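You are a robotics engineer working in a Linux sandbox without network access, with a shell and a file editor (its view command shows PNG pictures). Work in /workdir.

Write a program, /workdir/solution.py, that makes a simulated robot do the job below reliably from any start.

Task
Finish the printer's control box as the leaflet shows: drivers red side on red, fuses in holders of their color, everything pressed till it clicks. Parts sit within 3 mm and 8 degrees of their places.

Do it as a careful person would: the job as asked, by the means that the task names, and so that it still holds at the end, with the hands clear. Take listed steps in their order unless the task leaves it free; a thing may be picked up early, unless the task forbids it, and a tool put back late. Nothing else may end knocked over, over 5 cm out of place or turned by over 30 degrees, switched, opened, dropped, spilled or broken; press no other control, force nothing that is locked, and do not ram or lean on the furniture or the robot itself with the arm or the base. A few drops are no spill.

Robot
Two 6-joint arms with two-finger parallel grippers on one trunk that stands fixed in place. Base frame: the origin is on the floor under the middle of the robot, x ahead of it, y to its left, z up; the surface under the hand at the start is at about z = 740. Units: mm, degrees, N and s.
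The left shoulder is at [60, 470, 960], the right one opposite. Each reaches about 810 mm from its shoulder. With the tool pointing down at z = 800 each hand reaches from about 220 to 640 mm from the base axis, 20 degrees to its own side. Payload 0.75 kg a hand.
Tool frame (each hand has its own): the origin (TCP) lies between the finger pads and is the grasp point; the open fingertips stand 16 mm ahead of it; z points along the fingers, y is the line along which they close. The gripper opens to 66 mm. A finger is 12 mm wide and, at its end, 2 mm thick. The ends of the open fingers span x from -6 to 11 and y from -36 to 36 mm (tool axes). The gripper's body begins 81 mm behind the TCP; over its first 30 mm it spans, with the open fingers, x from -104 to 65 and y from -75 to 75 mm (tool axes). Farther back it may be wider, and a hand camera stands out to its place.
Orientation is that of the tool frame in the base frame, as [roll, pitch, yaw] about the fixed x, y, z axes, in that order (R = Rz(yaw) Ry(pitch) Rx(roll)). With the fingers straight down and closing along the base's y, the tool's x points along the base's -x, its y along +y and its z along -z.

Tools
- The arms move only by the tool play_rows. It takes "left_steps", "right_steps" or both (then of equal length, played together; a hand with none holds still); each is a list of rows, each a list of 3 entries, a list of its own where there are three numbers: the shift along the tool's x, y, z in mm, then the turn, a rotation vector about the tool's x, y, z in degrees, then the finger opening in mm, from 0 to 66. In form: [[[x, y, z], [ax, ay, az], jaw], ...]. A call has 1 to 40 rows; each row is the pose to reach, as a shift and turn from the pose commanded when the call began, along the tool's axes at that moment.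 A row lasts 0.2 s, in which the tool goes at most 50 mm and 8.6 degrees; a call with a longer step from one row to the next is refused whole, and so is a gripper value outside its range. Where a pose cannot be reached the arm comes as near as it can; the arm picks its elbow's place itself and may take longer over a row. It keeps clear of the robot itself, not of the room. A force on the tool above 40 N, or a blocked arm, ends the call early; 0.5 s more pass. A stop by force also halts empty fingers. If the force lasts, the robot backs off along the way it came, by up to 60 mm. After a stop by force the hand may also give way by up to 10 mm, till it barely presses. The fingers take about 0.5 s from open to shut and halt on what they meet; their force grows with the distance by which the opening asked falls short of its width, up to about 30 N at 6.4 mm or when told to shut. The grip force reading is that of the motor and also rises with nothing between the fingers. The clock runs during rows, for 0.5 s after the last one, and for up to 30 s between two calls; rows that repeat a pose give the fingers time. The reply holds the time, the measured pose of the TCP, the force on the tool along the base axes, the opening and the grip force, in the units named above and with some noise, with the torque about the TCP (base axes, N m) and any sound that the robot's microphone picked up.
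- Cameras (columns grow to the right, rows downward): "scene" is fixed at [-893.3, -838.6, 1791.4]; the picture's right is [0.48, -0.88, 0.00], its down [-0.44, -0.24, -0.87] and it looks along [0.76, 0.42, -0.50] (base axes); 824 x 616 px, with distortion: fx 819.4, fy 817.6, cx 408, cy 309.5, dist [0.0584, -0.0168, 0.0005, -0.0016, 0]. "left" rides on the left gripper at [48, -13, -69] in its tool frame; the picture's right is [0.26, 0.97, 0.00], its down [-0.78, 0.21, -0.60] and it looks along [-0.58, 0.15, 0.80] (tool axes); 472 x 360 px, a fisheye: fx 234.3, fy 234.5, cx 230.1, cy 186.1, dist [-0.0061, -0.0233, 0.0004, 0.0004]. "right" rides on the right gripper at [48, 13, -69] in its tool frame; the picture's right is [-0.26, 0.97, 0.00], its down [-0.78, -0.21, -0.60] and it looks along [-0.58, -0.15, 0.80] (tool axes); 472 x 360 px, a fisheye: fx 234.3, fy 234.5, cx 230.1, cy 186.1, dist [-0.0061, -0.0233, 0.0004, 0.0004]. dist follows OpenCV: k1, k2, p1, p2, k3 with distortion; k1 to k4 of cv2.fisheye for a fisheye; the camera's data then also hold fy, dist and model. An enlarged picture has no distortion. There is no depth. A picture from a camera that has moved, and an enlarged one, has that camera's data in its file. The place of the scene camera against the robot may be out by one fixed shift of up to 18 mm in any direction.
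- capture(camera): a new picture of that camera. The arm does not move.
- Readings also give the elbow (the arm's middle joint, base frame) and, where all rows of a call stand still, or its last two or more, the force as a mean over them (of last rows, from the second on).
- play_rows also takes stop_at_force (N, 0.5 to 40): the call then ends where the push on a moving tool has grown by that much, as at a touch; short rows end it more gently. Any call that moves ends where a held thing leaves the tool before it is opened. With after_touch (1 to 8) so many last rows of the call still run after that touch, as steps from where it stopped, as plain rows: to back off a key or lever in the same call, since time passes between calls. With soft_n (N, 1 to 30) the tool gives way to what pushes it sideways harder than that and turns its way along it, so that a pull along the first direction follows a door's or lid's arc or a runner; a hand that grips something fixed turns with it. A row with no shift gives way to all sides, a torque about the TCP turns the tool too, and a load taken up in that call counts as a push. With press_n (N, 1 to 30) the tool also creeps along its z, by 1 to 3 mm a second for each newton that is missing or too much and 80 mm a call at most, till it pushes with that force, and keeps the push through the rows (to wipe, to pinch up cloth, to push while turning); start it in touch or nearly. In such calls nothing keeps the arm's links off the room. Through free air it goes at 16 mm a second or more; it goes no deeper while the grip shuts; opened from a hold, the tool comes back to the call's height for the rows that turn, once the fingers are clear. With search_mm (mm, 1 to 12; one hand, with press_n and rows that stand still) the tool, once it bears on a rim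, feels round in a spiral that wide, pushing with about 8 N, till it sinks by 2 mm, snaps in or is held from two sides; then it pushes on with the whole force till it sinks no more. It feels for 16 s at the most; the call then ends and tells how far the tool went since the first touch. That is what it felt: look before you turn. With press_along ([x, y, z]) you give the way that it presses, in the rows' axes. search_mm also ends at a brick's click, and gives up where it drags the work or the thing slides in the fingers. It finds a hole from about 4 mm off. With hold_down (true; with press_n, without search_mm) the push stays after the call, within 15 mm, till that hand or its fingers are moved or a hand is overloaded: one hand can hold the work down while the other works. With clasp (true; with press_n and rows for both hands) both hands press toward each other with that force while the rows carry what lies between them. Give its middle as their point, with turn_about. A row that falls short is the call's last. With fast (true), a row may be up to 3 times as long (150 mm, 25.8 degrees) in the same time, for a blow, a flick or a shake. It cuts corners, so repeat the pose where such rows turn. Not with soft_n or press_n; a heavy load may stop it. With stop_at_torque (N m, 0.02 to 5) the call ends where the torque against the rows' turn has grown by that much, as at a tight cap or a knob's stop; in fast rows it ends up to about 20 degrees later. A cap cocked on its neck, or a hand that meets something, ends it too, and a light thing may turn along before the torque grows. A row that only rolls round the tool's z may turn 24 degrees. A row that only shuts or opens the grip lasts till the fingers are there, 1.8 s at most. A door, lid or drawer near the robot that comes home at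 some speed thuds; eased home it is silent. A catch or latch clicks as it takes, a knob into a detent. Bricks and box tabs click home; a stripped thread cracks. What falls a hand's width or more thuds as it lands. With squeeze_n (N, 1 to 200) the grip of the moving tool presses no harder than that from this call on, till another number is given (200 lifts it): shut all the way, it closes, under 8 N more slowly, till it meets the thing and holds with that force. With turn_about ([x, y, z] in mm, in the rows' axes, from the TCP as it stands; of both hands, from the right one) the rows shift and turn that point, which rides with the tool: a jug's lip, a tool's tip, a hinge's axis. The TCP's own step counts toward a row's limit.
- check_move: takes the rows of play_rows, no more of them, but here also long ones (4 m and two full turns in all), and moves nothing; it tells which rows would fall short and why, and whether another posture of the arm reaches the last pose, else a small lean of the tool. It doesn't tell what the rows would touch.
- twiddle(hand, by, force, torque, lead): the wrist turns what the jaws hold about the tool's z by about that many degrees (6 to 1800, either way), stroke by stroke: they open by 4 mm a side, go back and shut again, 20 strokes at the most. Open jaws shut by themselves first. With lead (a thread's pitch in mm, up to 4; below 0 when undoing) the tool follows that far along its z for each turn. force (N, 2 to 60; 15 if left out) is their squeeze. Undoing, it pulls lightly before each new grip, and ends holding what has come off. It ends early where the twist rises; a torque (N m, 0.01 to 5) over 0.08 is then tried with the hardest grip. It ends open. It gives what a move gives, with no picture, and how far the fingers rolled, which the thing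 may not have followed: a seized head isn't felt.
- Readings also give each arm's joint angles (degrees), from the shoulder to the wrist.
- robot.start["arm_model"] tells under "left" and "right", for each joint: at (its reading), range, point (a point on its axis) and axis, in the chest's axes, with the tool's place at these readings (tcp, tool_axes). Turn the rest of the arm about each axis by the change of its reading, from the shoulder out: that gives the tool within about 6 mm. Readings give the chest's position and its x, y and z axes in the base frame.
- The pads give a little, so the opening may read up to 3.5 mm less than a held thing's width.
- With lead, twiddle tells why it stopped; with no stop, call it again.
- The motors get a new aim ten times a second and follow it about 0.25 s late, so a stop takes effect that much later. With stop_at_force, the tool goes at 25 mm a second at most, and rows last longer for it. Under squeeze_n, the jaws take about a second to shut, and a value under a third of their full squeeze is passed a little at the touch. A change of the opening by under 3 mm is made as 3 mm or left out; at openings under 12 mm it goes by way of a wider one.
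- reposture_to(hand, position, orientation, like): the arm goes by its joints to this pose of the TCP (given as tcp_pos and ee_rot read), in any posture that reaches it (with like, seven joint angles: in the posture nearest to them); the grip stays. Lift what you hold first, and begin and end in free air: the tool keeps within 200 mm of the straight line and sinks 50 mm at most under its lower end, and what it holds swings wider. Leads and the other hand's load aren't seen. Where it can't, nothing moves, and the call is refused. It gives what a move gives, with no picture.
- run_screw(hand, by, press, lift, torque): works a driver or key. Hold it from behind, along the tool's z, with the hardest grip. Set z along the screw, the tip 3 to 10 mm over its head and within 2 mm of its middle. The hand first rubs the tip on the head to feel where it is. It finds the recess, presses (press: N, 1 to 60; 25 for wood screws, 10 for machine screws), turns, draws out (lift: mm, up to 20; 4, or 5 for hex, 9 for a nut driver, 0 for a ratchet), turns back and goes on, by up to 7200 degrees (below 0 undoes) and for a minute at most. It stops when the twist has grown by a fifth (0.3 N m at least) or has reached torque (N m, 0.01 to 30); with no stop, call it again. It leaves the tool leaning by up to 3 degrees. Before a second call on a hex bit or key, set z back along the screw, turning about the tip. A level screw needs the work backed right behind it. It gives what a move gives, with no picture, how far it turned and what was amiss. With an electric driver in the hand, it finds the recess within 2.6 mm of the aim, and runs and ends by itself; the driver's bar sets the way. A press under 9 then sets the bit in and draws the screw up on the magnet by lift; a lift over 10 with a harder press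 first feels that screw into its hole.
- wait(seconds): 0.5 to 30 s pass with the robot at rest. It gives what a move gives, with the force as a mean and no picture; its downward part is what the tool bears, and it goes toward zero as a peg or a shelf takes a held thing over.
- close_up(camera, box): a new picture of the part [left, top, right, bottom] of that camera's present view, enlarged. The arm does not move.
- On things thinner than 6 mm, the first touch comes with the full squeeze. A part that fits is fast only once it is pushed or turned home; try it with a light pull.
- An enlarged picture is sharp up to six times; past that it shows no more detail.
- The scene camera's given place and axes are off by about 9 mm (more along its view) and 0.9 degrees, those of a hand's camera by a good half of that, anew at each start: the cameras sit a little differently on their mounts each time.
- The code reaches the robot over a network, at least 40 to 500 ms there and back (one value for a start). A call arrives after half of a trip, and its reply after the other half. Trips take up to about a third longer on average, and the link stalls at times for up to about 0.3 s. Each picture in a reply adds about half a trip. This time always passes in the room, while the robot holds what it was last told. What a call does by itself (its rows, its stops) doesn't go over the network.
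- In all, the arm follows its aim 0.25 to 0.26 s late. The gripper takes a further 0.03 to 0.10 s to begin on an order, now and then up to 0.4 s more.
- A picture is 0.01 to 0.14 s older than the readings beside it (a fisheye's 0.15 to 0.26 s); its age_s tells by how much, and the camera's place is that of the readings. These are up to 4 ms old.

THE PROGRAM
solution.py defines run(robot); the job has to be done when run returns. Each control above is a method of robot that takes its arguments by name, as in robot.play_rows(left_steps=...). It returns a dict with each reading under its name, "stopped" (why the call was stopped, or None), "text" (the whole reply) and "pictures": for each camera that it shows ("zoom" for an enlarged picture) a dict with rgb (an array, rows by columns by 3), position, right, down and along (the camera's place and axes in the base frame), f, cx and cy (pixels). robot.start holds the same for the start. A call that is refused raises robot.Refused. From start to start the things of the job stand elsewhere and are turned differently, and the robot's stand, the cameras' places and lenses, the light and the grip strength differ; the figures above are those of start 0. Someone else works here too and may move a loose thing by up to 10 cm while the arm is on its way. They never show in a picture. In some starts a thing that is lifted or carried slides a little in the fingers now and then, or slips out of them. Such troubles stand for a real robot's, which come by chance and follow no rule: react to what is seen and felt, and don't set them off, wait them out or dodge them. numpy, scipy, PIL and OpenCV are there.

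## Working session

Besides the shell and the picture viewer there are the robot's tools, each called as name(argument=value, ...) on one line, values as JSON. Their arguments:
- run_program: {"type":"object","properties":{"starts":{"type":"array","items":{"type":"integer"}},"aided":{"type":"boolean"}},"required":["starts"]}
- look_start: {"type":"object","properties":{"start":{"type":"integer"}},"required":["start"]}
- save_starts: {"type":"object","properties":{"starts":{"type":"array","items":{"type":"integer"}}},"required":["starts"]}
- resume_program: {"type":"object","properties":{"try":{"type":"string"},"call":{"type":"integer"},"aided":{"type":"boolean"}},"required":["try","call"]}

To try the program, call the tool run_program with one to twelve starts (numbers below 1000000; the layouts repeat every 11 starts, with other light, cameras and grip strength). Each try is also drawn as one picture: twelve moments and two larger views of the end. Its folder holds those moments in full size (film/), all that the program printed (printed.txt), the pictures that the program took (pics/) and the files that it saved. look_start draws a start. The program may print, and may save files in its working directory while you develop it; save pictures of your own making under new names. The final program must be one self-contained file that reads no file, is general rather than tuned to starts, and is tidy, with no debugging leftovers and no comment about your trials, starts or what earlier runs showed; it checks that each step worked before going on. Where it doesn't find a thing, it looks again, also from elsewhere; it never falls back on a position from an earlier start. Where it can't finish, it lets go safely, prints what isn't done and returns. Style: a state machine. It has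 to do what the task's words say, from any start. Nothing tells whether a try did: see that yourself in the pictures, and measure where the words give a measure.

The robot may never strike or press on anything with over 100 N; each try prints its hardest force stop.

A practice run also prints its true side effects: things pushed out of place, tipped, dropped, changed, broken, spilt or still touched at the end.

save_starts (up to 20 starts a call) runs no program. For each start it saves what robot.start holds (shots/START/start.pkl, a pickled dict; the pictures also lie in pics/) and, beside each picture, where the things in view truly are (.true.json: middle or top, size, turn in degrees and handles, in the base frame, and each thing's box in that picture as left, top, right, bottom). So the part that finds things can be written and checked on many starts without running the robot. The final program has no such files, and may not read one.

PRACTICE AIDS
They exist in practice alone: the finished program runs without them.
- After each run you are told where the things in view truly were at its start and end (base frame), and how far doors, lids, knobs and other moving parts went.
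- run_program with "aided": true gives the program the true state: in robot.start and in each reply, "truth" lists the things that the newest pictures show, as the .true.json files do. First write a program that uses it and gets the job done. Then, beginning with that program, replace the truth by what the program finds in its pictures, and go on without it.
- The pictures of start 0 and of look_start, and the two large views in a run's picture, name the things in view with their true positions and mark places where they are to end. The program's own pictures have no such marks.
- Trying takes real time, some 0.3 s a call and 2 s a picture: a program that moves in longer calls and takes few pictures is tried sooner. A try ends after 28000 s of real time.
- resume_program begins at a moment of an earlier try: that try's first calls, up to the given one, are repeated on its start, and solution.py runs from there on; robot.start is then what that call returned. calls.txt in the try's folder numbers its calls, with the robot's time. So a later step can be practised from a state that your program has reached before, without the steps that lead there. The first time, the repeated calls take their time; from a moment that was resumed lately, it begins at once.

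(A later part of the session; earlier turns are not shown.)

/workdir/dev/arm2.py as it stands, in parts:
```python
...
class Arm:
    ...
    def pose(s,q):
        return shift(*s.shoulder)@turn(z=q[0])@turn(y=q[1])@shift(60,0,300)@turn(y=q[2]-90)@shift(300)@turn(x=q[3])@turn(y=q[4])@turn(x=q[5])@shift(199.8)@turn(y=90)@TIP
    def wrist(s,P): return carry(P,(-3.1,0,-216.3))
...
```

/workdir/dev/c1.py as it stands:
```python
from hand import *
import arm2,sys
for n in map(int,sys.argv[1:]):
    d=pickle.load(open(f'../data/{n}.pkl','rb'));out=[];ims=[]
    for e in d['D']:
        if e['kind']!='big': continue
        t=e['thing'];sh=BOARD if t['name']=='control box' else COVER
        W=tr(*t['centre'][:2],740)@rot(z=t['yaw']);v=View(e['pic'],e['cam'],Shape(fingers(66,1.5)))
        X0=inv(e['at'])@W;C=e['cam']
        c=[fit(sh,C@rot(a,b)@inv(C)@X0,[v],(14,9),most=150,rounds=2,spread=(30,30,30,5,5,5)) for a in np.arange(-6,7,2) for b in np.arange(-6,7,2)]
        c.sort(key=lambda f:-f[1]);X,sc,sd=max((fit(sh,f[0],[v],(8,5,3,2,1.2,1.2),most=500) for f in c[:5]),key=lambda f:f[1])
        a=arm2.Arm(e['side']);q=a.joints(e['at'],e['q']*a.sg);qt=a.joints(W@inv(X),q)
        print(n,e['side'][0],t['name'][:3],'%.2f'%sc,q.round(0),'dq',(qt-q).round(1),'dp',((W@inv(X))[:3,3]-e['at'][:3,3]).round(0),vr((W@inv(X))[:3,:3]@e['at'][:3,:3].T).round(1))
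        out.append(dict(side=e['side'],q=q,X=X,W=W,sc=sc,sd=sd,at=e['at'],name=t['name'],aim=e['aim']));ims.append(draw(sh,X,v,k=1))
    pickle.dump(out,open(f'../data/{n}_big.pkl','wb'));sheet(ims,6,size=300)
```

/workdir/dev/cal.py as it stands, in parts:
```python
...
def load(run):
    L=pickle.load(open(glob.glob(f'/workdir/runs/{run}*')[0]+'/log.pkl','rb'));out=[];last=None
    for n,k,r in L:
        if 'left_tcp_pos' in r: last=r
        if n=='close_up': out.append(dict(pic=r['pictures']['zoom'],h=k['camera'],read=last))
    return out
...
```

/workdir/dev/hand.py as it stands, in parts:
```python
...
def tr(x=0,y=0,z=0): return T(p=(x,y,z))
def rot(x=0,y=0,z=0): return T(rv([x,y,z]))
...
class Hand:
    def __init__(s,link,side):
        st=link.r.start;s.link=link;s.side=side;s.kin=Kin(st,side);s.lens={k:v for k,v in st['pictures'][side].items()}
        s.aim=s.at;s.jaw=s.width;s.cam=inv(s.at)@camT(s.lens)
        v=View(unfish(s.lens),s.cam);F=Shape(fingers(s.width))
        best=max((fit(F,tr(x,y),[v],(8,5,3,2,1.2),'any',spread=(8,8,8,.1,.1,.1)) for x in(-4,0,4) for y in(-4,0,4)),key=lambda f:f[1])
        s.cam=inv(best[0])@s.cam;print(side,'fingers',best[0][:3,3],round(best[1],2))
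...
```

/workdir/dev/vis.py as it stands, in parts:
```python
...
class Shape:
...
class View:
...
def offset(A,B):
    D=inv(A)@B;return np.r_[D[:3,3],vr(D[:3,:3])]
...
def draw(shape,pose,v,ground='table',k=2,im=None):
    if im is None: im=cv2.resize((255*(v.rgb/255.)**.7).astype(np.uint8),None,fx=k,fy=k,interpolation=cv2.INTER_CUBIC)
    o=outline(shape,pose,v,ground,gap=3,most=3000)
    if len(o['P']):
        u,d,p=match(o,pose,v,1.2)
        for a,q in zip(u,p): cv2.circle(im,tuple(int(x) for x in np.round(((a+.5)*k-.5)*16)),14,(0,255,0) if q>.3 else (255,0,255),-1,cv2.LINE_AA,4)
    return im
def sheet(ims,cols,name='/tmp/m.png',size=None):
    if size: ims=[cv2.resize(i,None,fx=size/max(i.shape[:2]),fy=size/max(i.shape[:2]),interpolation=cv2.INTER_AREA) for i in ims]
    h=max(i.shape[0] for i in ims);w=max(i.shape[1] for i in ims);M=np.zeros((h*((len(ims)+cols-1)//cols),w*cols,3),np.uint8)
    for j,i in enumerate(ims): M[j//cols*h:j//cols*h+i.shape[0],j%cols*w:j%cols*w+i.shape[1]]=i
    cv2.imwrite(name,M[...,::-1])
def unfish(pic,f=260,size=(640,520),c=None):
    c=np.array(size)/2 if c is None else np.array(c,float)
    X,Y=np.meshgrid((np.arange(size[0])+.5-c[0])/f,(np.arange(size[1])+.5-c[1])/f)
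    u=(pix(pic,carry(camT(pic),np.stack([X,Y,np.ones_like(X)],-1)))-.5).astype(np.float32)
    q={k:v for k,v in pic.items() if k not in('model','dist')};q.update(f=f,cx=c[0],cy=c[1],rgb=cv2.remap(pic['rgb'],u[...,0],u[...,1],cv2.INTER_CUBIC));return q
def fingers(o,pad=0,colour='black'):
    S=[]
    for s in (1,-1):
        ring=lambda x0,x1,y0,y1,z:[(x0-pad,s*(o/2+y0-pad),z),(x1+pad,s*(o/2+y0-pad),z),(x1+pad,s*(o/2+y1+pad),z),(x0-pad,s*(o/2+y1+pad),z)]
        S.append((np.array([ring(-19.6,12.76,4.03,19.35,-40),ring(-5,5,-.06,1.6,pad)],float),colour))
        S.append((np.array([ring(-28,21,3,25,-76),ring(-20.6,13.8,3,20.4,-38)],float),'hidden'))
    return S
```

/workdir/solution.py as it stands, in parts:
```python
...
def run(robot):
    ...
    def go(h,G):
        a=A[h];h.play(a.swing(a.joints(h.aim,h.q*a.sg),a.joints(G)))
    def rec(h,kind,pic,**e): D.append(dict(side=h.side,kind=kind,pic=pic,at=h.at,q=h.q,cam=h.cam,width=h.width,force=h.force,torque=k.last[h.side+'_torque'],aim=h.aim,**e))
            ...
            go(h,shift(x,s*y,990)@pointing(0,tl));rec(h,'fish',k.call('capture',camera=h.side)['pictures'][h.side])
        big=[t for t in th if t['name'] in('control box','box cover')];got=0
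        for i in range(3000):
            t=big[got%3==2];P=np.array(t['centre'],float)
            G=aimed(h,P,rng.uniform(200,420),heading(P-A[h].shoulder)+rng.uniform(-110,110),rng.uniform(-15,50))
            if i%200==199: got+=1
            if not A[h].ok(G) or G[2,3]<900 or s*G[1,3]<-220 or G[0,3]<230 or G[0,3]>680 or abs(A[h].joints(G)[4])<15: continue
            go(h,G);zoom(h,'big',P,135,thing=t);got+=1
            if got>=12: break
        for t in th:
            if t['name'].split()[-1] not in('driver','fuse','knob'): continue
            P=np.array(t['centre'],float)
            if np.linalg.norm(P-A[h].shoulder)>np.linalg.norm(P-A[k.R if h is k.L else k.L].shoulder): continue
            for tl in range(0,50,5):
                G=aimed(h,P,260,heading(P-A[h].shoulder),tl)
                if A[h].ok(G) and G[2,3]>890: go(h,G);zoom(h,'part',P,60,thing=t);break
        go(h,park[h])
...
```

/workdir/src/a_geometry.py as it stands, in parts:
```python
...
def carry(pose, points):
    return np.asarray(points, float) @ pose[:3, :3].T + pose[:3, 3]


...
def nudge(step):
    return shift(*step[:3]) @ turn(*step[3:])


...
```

```bash
cd /workdir/dev; cat > c2.py <<'E'
from hand import *
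import arm2,sys
from scipy.optimize import least_squares
def model(a,e,x,use):
    q=e['q'].copy()
    if 'J' in use: q=q+x[:6]
    P=a.pose(q)
    if 'R' in use: P=T(rv(x[6:9])@P[:3,:3],P[:3,3])
    if 'P' in use: P=tr(*x[9:12])@P
    if 'T' in use: P=P@nudge(x[12:18])
    if 'B' in use: S=tr(*a.shoulder);P=S@rot(*x[18:21])@inv(S)@P
    return P
for use in('','J','RP','T','JR','JT','JRP','JRT','JPB','JRPT','JRPTB'):
  row=[]
  for n in(13,16,18):
    E=pickle.load(open(f'../data/{n}_big.pkl','rb'))
    for side in('left','right'):
        a=arm2.Arm(side);F=[e for e in E if e['side']==side and e['sc']>.53]
        def res(x,raw=False):
            r=np.array([offset(e['W'],model(a,e,x,use)@e['X']) for e in F])
            return r if raw else np.r_[(r/[1,1,1,.35,.35,.35]).ravel(),x/np.r_[[2]*6,[4]*3,[5]*3,[5]*3,[4]*3,[2]*3]]
        x=least_squares(res,np.zeros(21)).x;r=res(x,True);row.append('%.1f/%.2f'%(np.sqrt((r[:,:3]**2).sum(1).mean()),np.sqrt((r[:,3:]**2).sum(1).mean())))
        if use in('J','JRP','JT'): print('   ',use,n,side,x.round(1)[:18])
  print('%6s'%use,*row)
E
python3 c2.py
```

```text
       14.0/3.70 17.6/2.57 5.8/1.55 10.2/4.02 14.3/5.60 21.7/7.98
    J 13 left [-1.7 -0.3  0.6  3.6 -1.3 -0.7  0.   0.   0.   0.   0.   0.   0.   0.   0.   0.   0.   0. ]
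    J 13 right [ 1.   2.6 -2.2 -1.5  0.1 -1.1  0.   0.   0.   0.   0.   0.   0.   0.   0.   0.   0.   0. ]
    J 16 left [-0.3  0.2 -0.5  0.6  0.9  0.5  0.   0.   0.   0.   0.   0.   0.   0.   0.   0.   0.   0. ]
    J 16 right [ 0.6 -0.4  0.5 -2.  -1.2 -1.8  0.   0.   0.   0.   0.   0.   0.   0.   0.   0.   0.   0. ]
    J 18 left [-1.3  0.4 -0.4  3.7  1.   1.7  0.   0.   0.   0.   0.   0.   0.   0.   0.   0.   0.   0. ]
    J 18 right [ 1.2  0.8 -0.3 -4.8  1.3 -3.1  0.   0.   0.   0.   0.   0.   0.   0.   0.   0.   0.   0. ]
     J 3.4/0.72 7.8/1.27 2.1/0.75 2.3/0.78 2.5/0.90 7.4/0.94
    RP 8.1/1.55 7.3/1.11 3.1/0.81 4.7/0.90 5.1/1.13 12.8/1.80
     T 13.4/2.08 7.6/1.08 5.2/0.96 8.6/1.36 13.8/2.55 21.0/2.97
    JR 3.2/0.44 5.8/1.41 1.9/0.56 1.5/0.59 2.2/0.52 7.4/0.84
    JT 13 left [-1.4  0.5  0.4  3.5 -1.7 -0.1 -0.   0.  -0.   0.  -0.   0.  -4.2 -2.6 -7.1  0.1  0.5 -0.3]
    JT 13 right [ 0.4 -0.2  0.3 -1.  -0.6 -0.3  0.   0.  -0.  -0.  -0.   0.  -5.6  4.5 13.4 -0.2  0.6 -1.3]
    JT 16 left [-0.2  0.1 -0.4  0.6  0.8  0.1  0.   0.  -0.  -0.   0.   0.  -1.6  1.1  0.2  0.5  0.4  0.5]
    JT 16 right [ 0.7 -0.   0.5 -2.  -1.2 -0.4  0.   0.   0.  -0.  -0.   0.  -1.6  1.1 -2.7  0.7 -0.2 -1.5]
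    JT 18 left [-1.3  0.7 -0.7  3.9  0.8  0.3 -0.   0.   0.  -0.  -0.   0.  -1.7 -1.2 -2.6 -0.2  1.   1.4]
    JT 18 right [ 0.7 -0.1  0.3 -4.8  1.2 -0.6 -0.  -0.   0.   0.   0.  -0.  -1.6  6.1  3.1 -0.   1.  -2.8]
    JT 2.0/0.35 3.0/0.64 1.8/0.56 1.8/0.55 1.5/0.35 7.0/0.82
    JRP 13 left [-0.9  1.   0.2  3.2 -2.1 -0.9  0.7 -0.  -1.1 -6.4 -3.4 10.8  0.   0.   0.   0.   0.   0. ]
    JRP 13 right [  0.    0.2  -1.   -1.4   0.5  -1.6   0.4   0.5   0.6   1.    9.3 -14.4   0.    0.    0.    0.    0.    0. ]
    JRP 16 left [-0.5 -0.  -0.3  0.8  0.8  0.4  0.1  0.6 -0.1  3.9  0.4  0.4  0.   0.   0.   0.   0.   0. ]
    JRP 16 right [ 0.9  0.2  0.5 -2.2 -1.3 -2.9  0.3 -0.2 -1.6 -0.  -0.   5.   0.   0.   0.   0.   0.   0. ]
    JRP 18 left [-1.   0.5 -0.4  3.7  0.2  1.8  0.9  0.9  0.  -2.3 -1.9  1.9  0.   0.   0.   0.   0.   0. ]
    JRP 18 right [ 1.1 -0.4  1.6 -5.3  1.  -3.3  0.6  0.6 -0.4  5.4  7.7  2.9  0.   0.   0.   0.   0.   0. ]
   JRP 2.2/0.42 4.8/0.98 1.7/0.53 1.3/0.56 2.1/0.53 6.9/0.84
   JRT 1.9/0.35 2.7/0.66 1.8/0.54 1.3/0.56 1.4/0.33 6.7/0.92
   JPB 2.3/0.38 4.8/0.95 1.9/0.54 1.9/0.61 2.1/0.46 6.9/0.90
  JRPT 1.5/0.34 2.7/0.66 1.5/0.51 1.3/0.54 1.4/0.33 6.2/0.89
 JRPTB 1.5/0.34 2.6/0.65 1.4/0.51 1.2/0.52 1.4/0.33 5.2/1.14
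```

```bash
cd /workdir/dev; cat > c3.py <<'E'
from hand import *
ims=[]
for n in(13,16,18):
    d=pickle.load(open(f'../data/{n}.pkl','rb'))
    for side in('left','right'):
        E=[e for e in d['D'] if e['kind']=='fish' and e['side']==side];F=Shape(fingers(66));V=[View(unfish(e['pic']),e['cam']) for e in E]
        los=np.array([-45,0,85.])/96
        for v in V+[V]:
            vs=v if isinstance(v,list) else [v]
            c=[fit(F,tr(*(np.array([x,y,0])+los*z)),vs,(8,5,3,2,1.2),'any',spread=(8,8,8,.1,.1,.1),most=300) for x in(-5,0,5) for y in(-5,0,5) for z in(-8,0,8)]
            b=max(c,key=lambda f:f[1]);print(n,side,b[0][:3,3],'%.2f'%b[1],end=' | ')
        print();ims.append(draw(F,b[0],V[1],'any',k=1))
sheet(ims,3,size=520)
E
time python3 c3.py
```

```text
13 left [-0.06 -0.05  0.1 ] 0.82 | 13 left [-0.07 -0.    0.18] 0.79 | 13 left [-0.04 -0.04  0.02] 0.81 | 13 left [-0.05 -0.04  0.08] 0.81 | 13 left [-0.07 -0.07  0.12] 0.86 | 
13 right [  5.12  -3.43 -14.58] 0.84 | 13 right [  5.13  -3.42 -14.62] 0.82 | 13 right [  5.13  -3.44 -14.6 ] 0.83 | 13 right [  5.1   -3.44 -14.53] 0.83 | 13 right [  5.12  -3.45 -14.61] 0.87 | 
16 left [ 0.01  0.02 -0.07] 0.81 | 16 left [ 0.03  0.02 -0.08] 0.80 | 16 left [ 0.03  0.04 -0.09] 0.78 | 16 left [ 0.    0.04 -0.06] 0.79 | 16 left [ 0.01  0.08 -0.09] 0.86 | 
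16 right [-0.    0.08 -0.22] 0.75 | 16 right [ 0.03  0.07 -0.16] 0.77 | 16 right [ 0.02  0.08 -0.21] 0.79 | 16 right [-0.02  0.03 -0.07] 0.73 | 16 right [ 0.02  0.14 -0.18] 0.83 | 
18 left [-0.   -0.04 -0.06] 0.78 | 18 left [ 0.05 -0.05 -0.19] 0.77 | 18 left [ 0.01  0.03 -0.07] 0.77 | 18 left [ 0.02 -0.04 -0.12] 0.78 | 18 left [-0.01 -0.08 -0.1 ] 0.84 | 
18 right [-0.   -0.02 -0.08] 0.72 | 18 right [ 0.02 -0.03 -0.13] 0.72 | 18 right [-0.02 -0.04 -0.24] 0.68 | 18 right [-0.02 -0.07 -0.12] 0.77 | 18 right [-0.03 -0.11 -0.18] 0.79 | 
real	0m13.509s
user	0m13.458s
sys	0m0.275s
```

View /tmp/m.png

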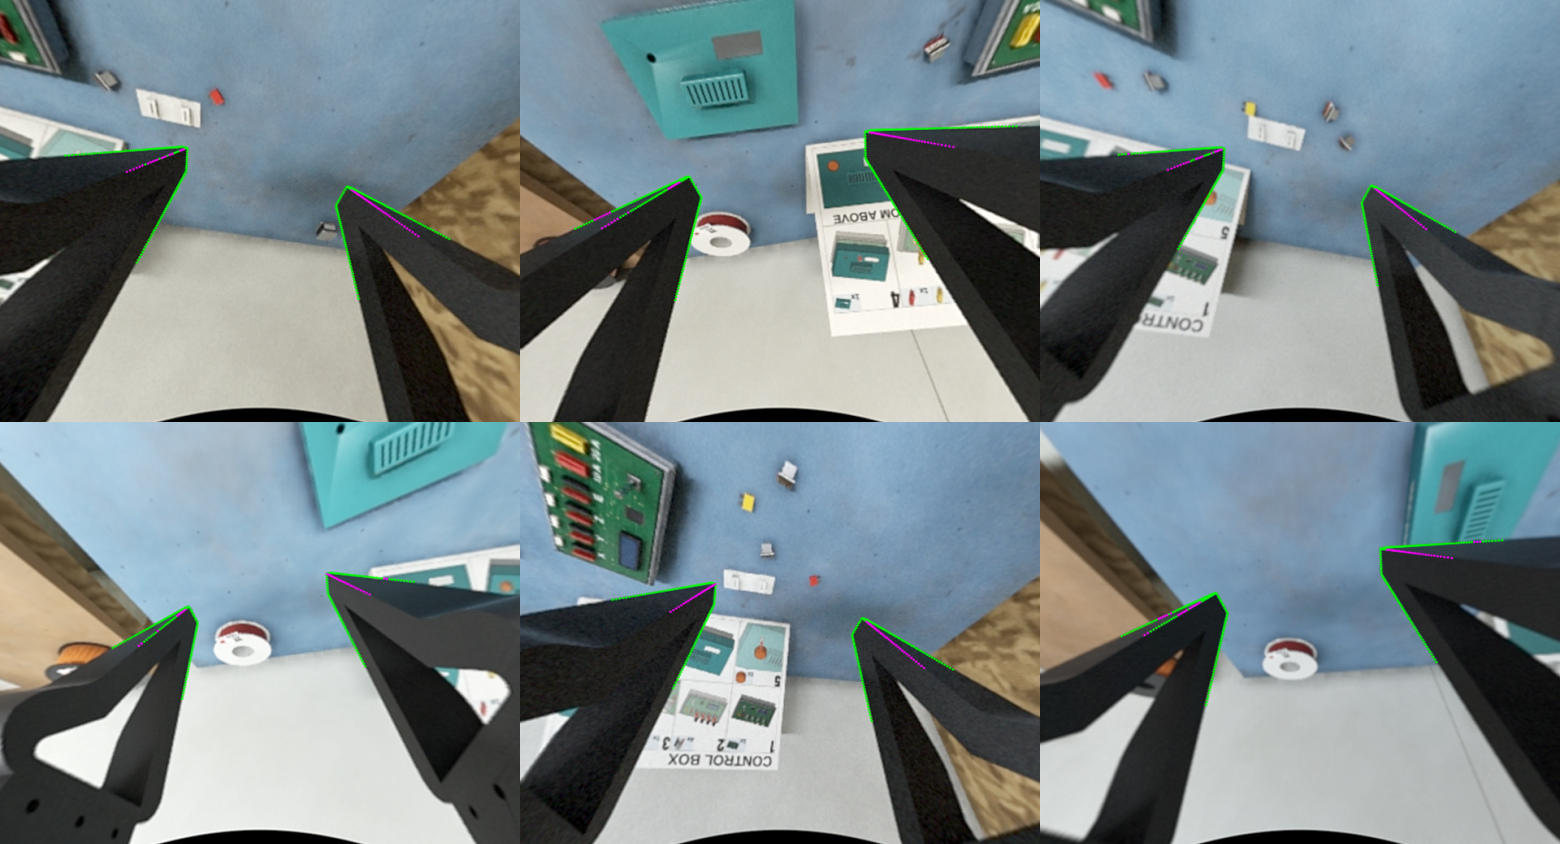

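```bash
cd /workdir/dev; cat > c2.py <<'E'
from hand import *
import arm2,sys
from scipy.optimize import least_squares
def grav(a,q):
    P=a.pose(q);w=a.wrist(P);g=[]
    for i in range(6):
        d=np.zeros(6);d[i]=.01;P2=a.pose(q+d)
        g.append(((carry(P2,(0,0,-120))-carry(P,(0,0,-120)))[2])/.01*57.3/100)
    return np.array(g)
def model(a,e,x,use):
    q=e['q'].copy()
    if 'J' in use: q=q+x[:6]
    if 'G' in use: q=q+x[6:12]*e['g']*[0,.2,.3,1,1,0]
    if 'S' in use: q=q+x[18:24]*np.radians(q-[0,20,80,0,60,0])
    P=a.pose(q)
    if 'T' in use: P=P@nudge(x[12:18])
    return P
for use in('JT','JTG','JTS','JTSG'):
  row=[]
  for n in(13,16,18):
    E=pickle.load(open(f'../data/{n}_big.pkl','rb'))
    for side in('left','right'):
        a=arm2.Arm(side);F=[e for e in E if e['side']==side and e['sc']>.5]
        for e in F: e['g']=grav(a,e['q'])
        def res(x,raw=False):
            r=np.array([offset(e['W'],model(a,e,x,use)@e['X']) for e in F])
            return r if raw else np.r_[(r/[1,1,1.5,.35,.35,.35]).ravel(),x/np.r_[[2]*6,[1]*6,[5]*3,[.6]*3,[1]*6]]
        x=least_squares(res,np.zeros(24),loss='soft_l1').x;r=res(x,True);row.append('%.1f/%.2f'%(np.sqrt((r[:,:3]**2).sum(1).mean()),np.sqrt((r[:,3:]**2).sum(1).mean())))
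        if use in('JTG','JTS'): print('   ',use,n,side,x.round(1))
        if use=='JT' and n==18 and side=='right': print(np.c_[r,[e['sc'] for e in F],[e['q'] for e in F]].round(1))
  print('%6s'%use,*row)
E
python3 c2.py
```

```text
[[ -3.4  -1.4   1.2  -0.1   0.8   0.1   0.6  49.6  22.5  87.8  -2.6  30.4   4.6]
 [ -0.1  -1.1  -0.    0.1   0.   -0.3   0.6  64.2  22.5 102.1 -68.3  25.4  87.7]
 [ -2.8  -5.6  -3.4  -0.5   0.7   0.2   0.7  35.3  38.6  57.3  -4.   74.4  24. ]
 [  1.4  -3.1   1.9  -0.3   0.5  -0.2   0.5  63.2  43.9  41.5 -20.8  72.4  43.9]
 [ 12.8  -1.9   3.8  -0.3   0.6   0.5   0.6  69.1  41.7  51.7 -30.3  66.7  58.9]
 [ -0.3  -9.7  -3.1   0.4   0.6  -0.1   0.7  43.6  13.6  94.1 -15.9  52.4  39.5]
 [  7.5  -2.1   1.2   0.1  -0.5   0.9   0.6  48.8  29.1  55.7  -0.4  70.1   1.3]
 [ -0.8   2.8  -8.3   0.4  -0.2  -0.2   0.6  30.   36.4  70.2  39.8  49.1 -66.1]
 [  2.1  -9.8   2.5  -0.2  -0.4  -0.9   0.7  49.1  13.4  88.5 -18.8  62.   51.7]
 [  2.8  -3.3  -0.8   0.2   0.1   0.4   0.6  56.4  30.9  61.1 -11.9  61.   24.6]
 [  0.2   1.3  -0.2   0.1  -0.1  -0.3   0.6  61.4  22.6  91.8 -36.   32.4  52.6]
 [ -2.1   2.6  -0.1   0.2  -0.1  -0.7   0.6  64.4  26.   87.9 -42.4  36.   63.5]]
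    JT 2.2/0.84 3.1/0.62 1.8/0.56 1.8/0.55 1.5/0.36 7.3/0.74
    JTG 13 left [-1.5 -0.6  0.5  3.4 -1.8 -0.4  0.  -0.8 -0.2 -0.2  0.2  0.  -3.4 -1.5 -5.7  0.1  0.7 -0.   0.   0.   0.   0.   0.   0. ]
    JTG 13 right [ 0.3 -0.6  0.7 -1.  -0.6 -1.5  0.  -0.4  0.4 -0.7 -0.3 -0.  -6.4  4.8 13.3 -0.3  0.3 -0.1  0.   0.   0.   0.   0.   0. ]
    JTG 16 left [-0.1  0.6 -0.5  0.5  0.8  0.6  0.   0.2  0.2  1.2  0.7 -0.  -0.3  0.6 -1.1  0.4  0.7  0.1  0.   0.   0.   0.   0.   0. ]
    JTG 16 right [ 0.6 -1.   0.9 -1.8 -1.2 -1.8  0.  -0.7  0.2  0.2  0.2  0.  -1.8  1.1 -1.1  0.7  0.1 -0.1  0.   0.   0.   0.   0.   0. ]
    JTG 18 left [-1.3  0.7 -0.6  3.9  0.8  1.6 -0.   0.   0.1 -0.3 -0.2  0.  -1.8 -1.2 -1.9 -0.2  0.8  0.1  0.   0.   0.   0.   0.   0. ]
    JTG 18 right [ 1.2 -0.6 -0.9 -4.8  1.  -3.  -0.  -0.6 -1.   0.9 -0.8  0.  -0.1  0.8  3.6 -0.   1.  -0.2  0.   0.   0.   0.   0.   0. ]
   JTG 2.0/0.78 3.0/0.61 1.4/0.47 1.6/0.54 1.5/0.36 6.7/0.73
    JTS 13 left [-1.7  0.3  0.6  3.5 -2.  -0.6 -0.   0.  -0.  -0.  -0.   0.  -3.7 -1.8 -7.4  0.1  0.6 -0.  -0.3  0.3  0.  -0.   0.2  0.3]
    JTS 13 right [ 0.5 -0.2  0.4 -1.  -0.8 -1.5  0.   0.   0.  -0.   0.  -0.  -5.5  5.1 11.9 -0.3  0.3 -0.1 -0.5 -0.6 -0.6 -0.7 -0.  -0.2]
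    JTS 16 left [-0.2  0.5 -0.5  0.5  0.5  0.6 -0.  -0.   0.   0.   0.  -0.  -0.8  0.4 -2.2  0.3  0.7  0.  -0.1  0.4  0.6  0.9  0.8  0.1]
    JTS 16 right [ 1.  -0.2  0.4 -1.9 -1.1 -1.7  0.   0.   0.   0.  -0.   0.  -0.9  0.3 -1.5  0.7  0.  -0.1 -0.3  0.5  0.3 -0.1  0.4 -0.1]
    JTS 18 left [-1.6  0.7 -0.9  4.   0.9  1.4  0.   0.  -0.   0.  -0.  -0.  -1.4 -0.9 -2.  -0.2  0.9  0.1 -0.3 -0.3 -0.2 -0.4 -0.2 -0.2]
    JTS 18 right [ 3.4  1.3 -0.6 -5.2  0.2 -2.4  0.  -0.  -0.  -0.   0.  -0.   2.6 -1.3 -3.4 -0.   1.4 -0.1 -2.2 -1.5 -1.4  0.5 -0.6 -0.2]
   JTS 1.6/0.76 2.6/0.54 1.3/0.45 1.4/0.53 1.3/0.37 5.2/0.71
  JTSG 1.7/0.74 2.5/0.53 1.3/0.44 1.3/0.53 1.3/0.37 5.2/0.69
```

```bash
cd /workdir/dev; cat > c4.py <<'E'
from hand import *
for n in(13,18):
    d=pickle.load(open(f'../data/{n}.pkl','rb'))
    for side in('left','right'):
        E=[e for e in d['D'] if e['side']==side and e['kind']=='big']
        P=np.array([carry(inv(e['at']),e['pic']['position']) for e in E]);print(n,side,(P-np.median(P,0)).round(1).tolist(),[e['pic']['age_s'] for e in E])
e=E[0];print({k:v for k,v in e['pic'].items() if k!='rgb'},e['at']@e['cam'])
E
python3 c4.py; python3 c1.py 18 >/dev/null
```

```text
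13 left [[0.1, 0.9, 0.0], [-0.0, 0.2, -0.0], [0.0, -0.2, -0.6], [-1.0, -0.1, 0.1], [-0.3, -0.0, 0.3], [0.2, 0.0, -1.3], [0.9, -0.3, 0.6], [-0.3, 0.4, -0.1], [1.3, -0.5, 0.5], [-0.2, 0.4, -0.1]] [0.21, 0.21, 0.182, 0.179, 0.206, 0.21, 0.183, 0.188, 0.195, 0.194]
13 right [[-0.1, 0.2, 0.0], [-0.1, -0.0, 0.1], [0.2, 0.3, -0.0], [0.0, 0.0, -0.0], [-0.0, 0.1, 0.3], [0.3, -0.5, 0.0], [0.0, 0.3, -0.6], [1.0, -0.5, -0.5], [-0.5, -0.6, -0.1], [-0.5, 0.1, 0.3], [1.0, -0.2, 0.1], [-0.2, -0.6, -0.1]] [0.239, 0.231, 0.234, 0.212, 0.214, 0.222, 0.226, 0.231, 0.239, 0.24, 0.212, 0.211]
18 left [[0.0, -0.0, 0.2], [0.2, 0.5, -0.1], [-0.4, -0.4, 0.0], [0.3, 0.0, -0.2], [-0.1, -0.5, -0.0], [0.5, -0.0, 0.3], [0.5, 0.3, -0.0], [-0.4, 0.2, 0.1], [-0.4, 0.5, 0.0], [-0.0, 0.2, -0.2], [-0.5, -0.1, 0.0], [0.3, -0.1, -0.4]] [0.162, 0.19, 0.176, 0.186, 0.173, 0.161, 0.158, 0.169, 0.179, 0.18, 0.166, 0.174]
18 right [[-0.2, -0.0, 0.2], [0.3, 0.0, 0.0], [0.0, 0.1, 0.1], [-0.4, 0.2, -0.2], [0.2, -0.2, 0.1], [0.4, 0.6, -0.1], [-0.9, -0.3, -0.0], [-0.0, -0.1, 0.7], [0.5, -0.0, 0.1], [-0.6, 0.5, -0.2], [0.0, 0.0, -0.1], [-0.2, -0.1, -0.2]] [0.252, 0.228, 0.25, 0.227, 0.255, 0.242, 0.252, 0.228, 0.23, 0.226, 0.245, 0.253]
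{'position': array([373.6, -82.2, 978.3]), 'right': array([-0.57,  0.8 ,  0.17]), 'down': array([0.31, 0.02, 0.95]), 'along': array([ 0.76,  0.6 , -0.26]), 'f': 457.9, 'cx': 221.3, 'cy': 453.7, 'age_s': 0.252} [[ -0.57   0.31   0.76 384.21]
 [  0.8    0.01   0.59 -75.48]
 [  0.17   0.95  -0.26 981.51]
 [  0.     0.     0.     1.  ]]
```

View /tmp/m.png

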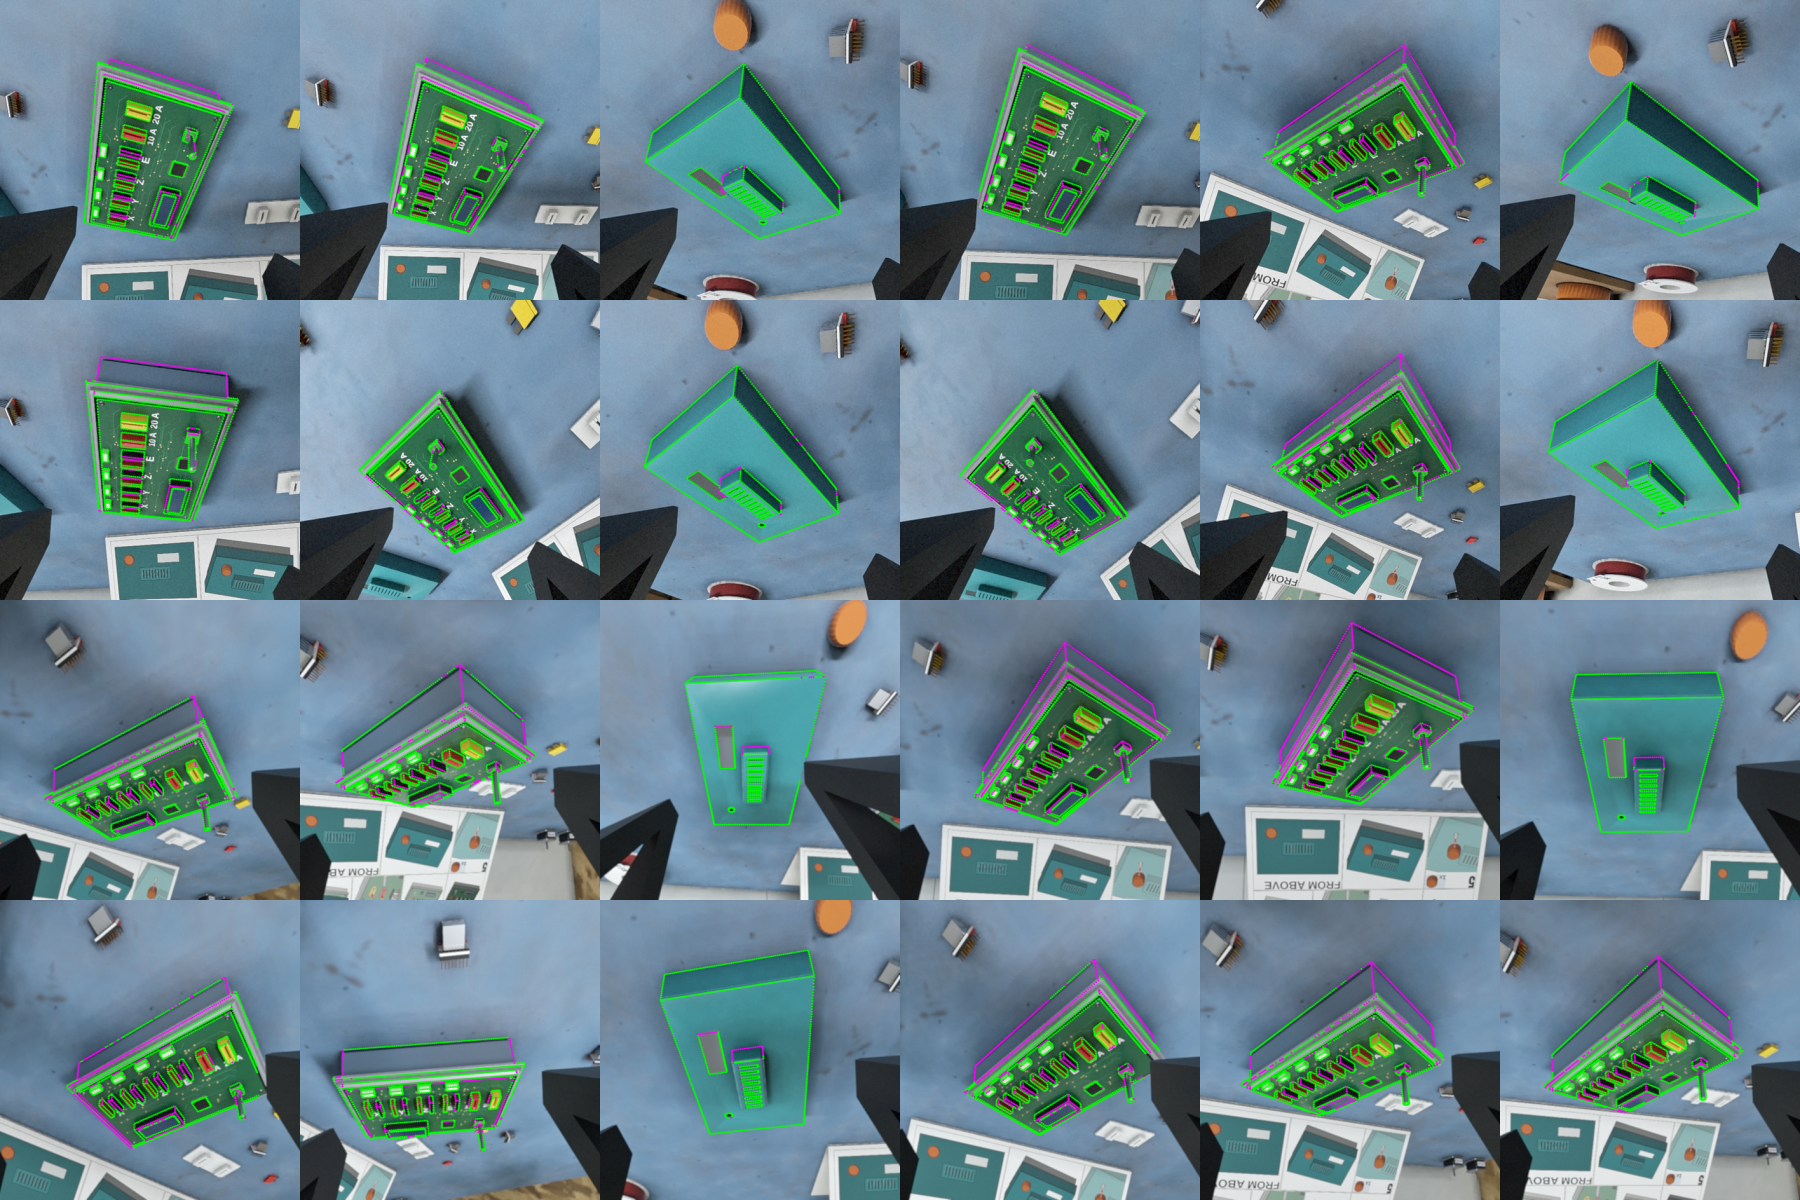

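```bash
cd /workdir
sed -i 's/s.aim=s.at;s.jaw=s.width;/s.aim=s.at;s.jaw=min(66,s.width);/; s/best=max((fit(F,tr(x,y),\[v\]/best=max((fit(F,tr(x-.47*z,y,.88*z),[v]/; s/for x in(-4,0,4) for y in(-4,0,4)),key/for x in(-5,0,5) for y in(-5,0,5) for z in(-8,0,8)),key/' dev/hand.py
sed -i 's/a=A\[h\];h.play(a.swing(a.joints(h.aim,h.q\*a.sg),a.joints(G)))/a=A[h];h.play(a.swing(a.joints(h.aim,h.q*a.sg),a.joints(G))+[G]*3)/; s/if got>=12: break/if got>=6: break/' solution.py
cd dev; python3 - <<'E'
from hand import *
ims=[]
for n in(13,16,18):
    d=pickle.load(open(f'../data/{n}.pkl','rb'))
    ims+=[e['pic']['rgb'] for e in d['D'] if e['kind']=='part']
sheet(ims,7,size=250)
E
```

```text
(no output)
```

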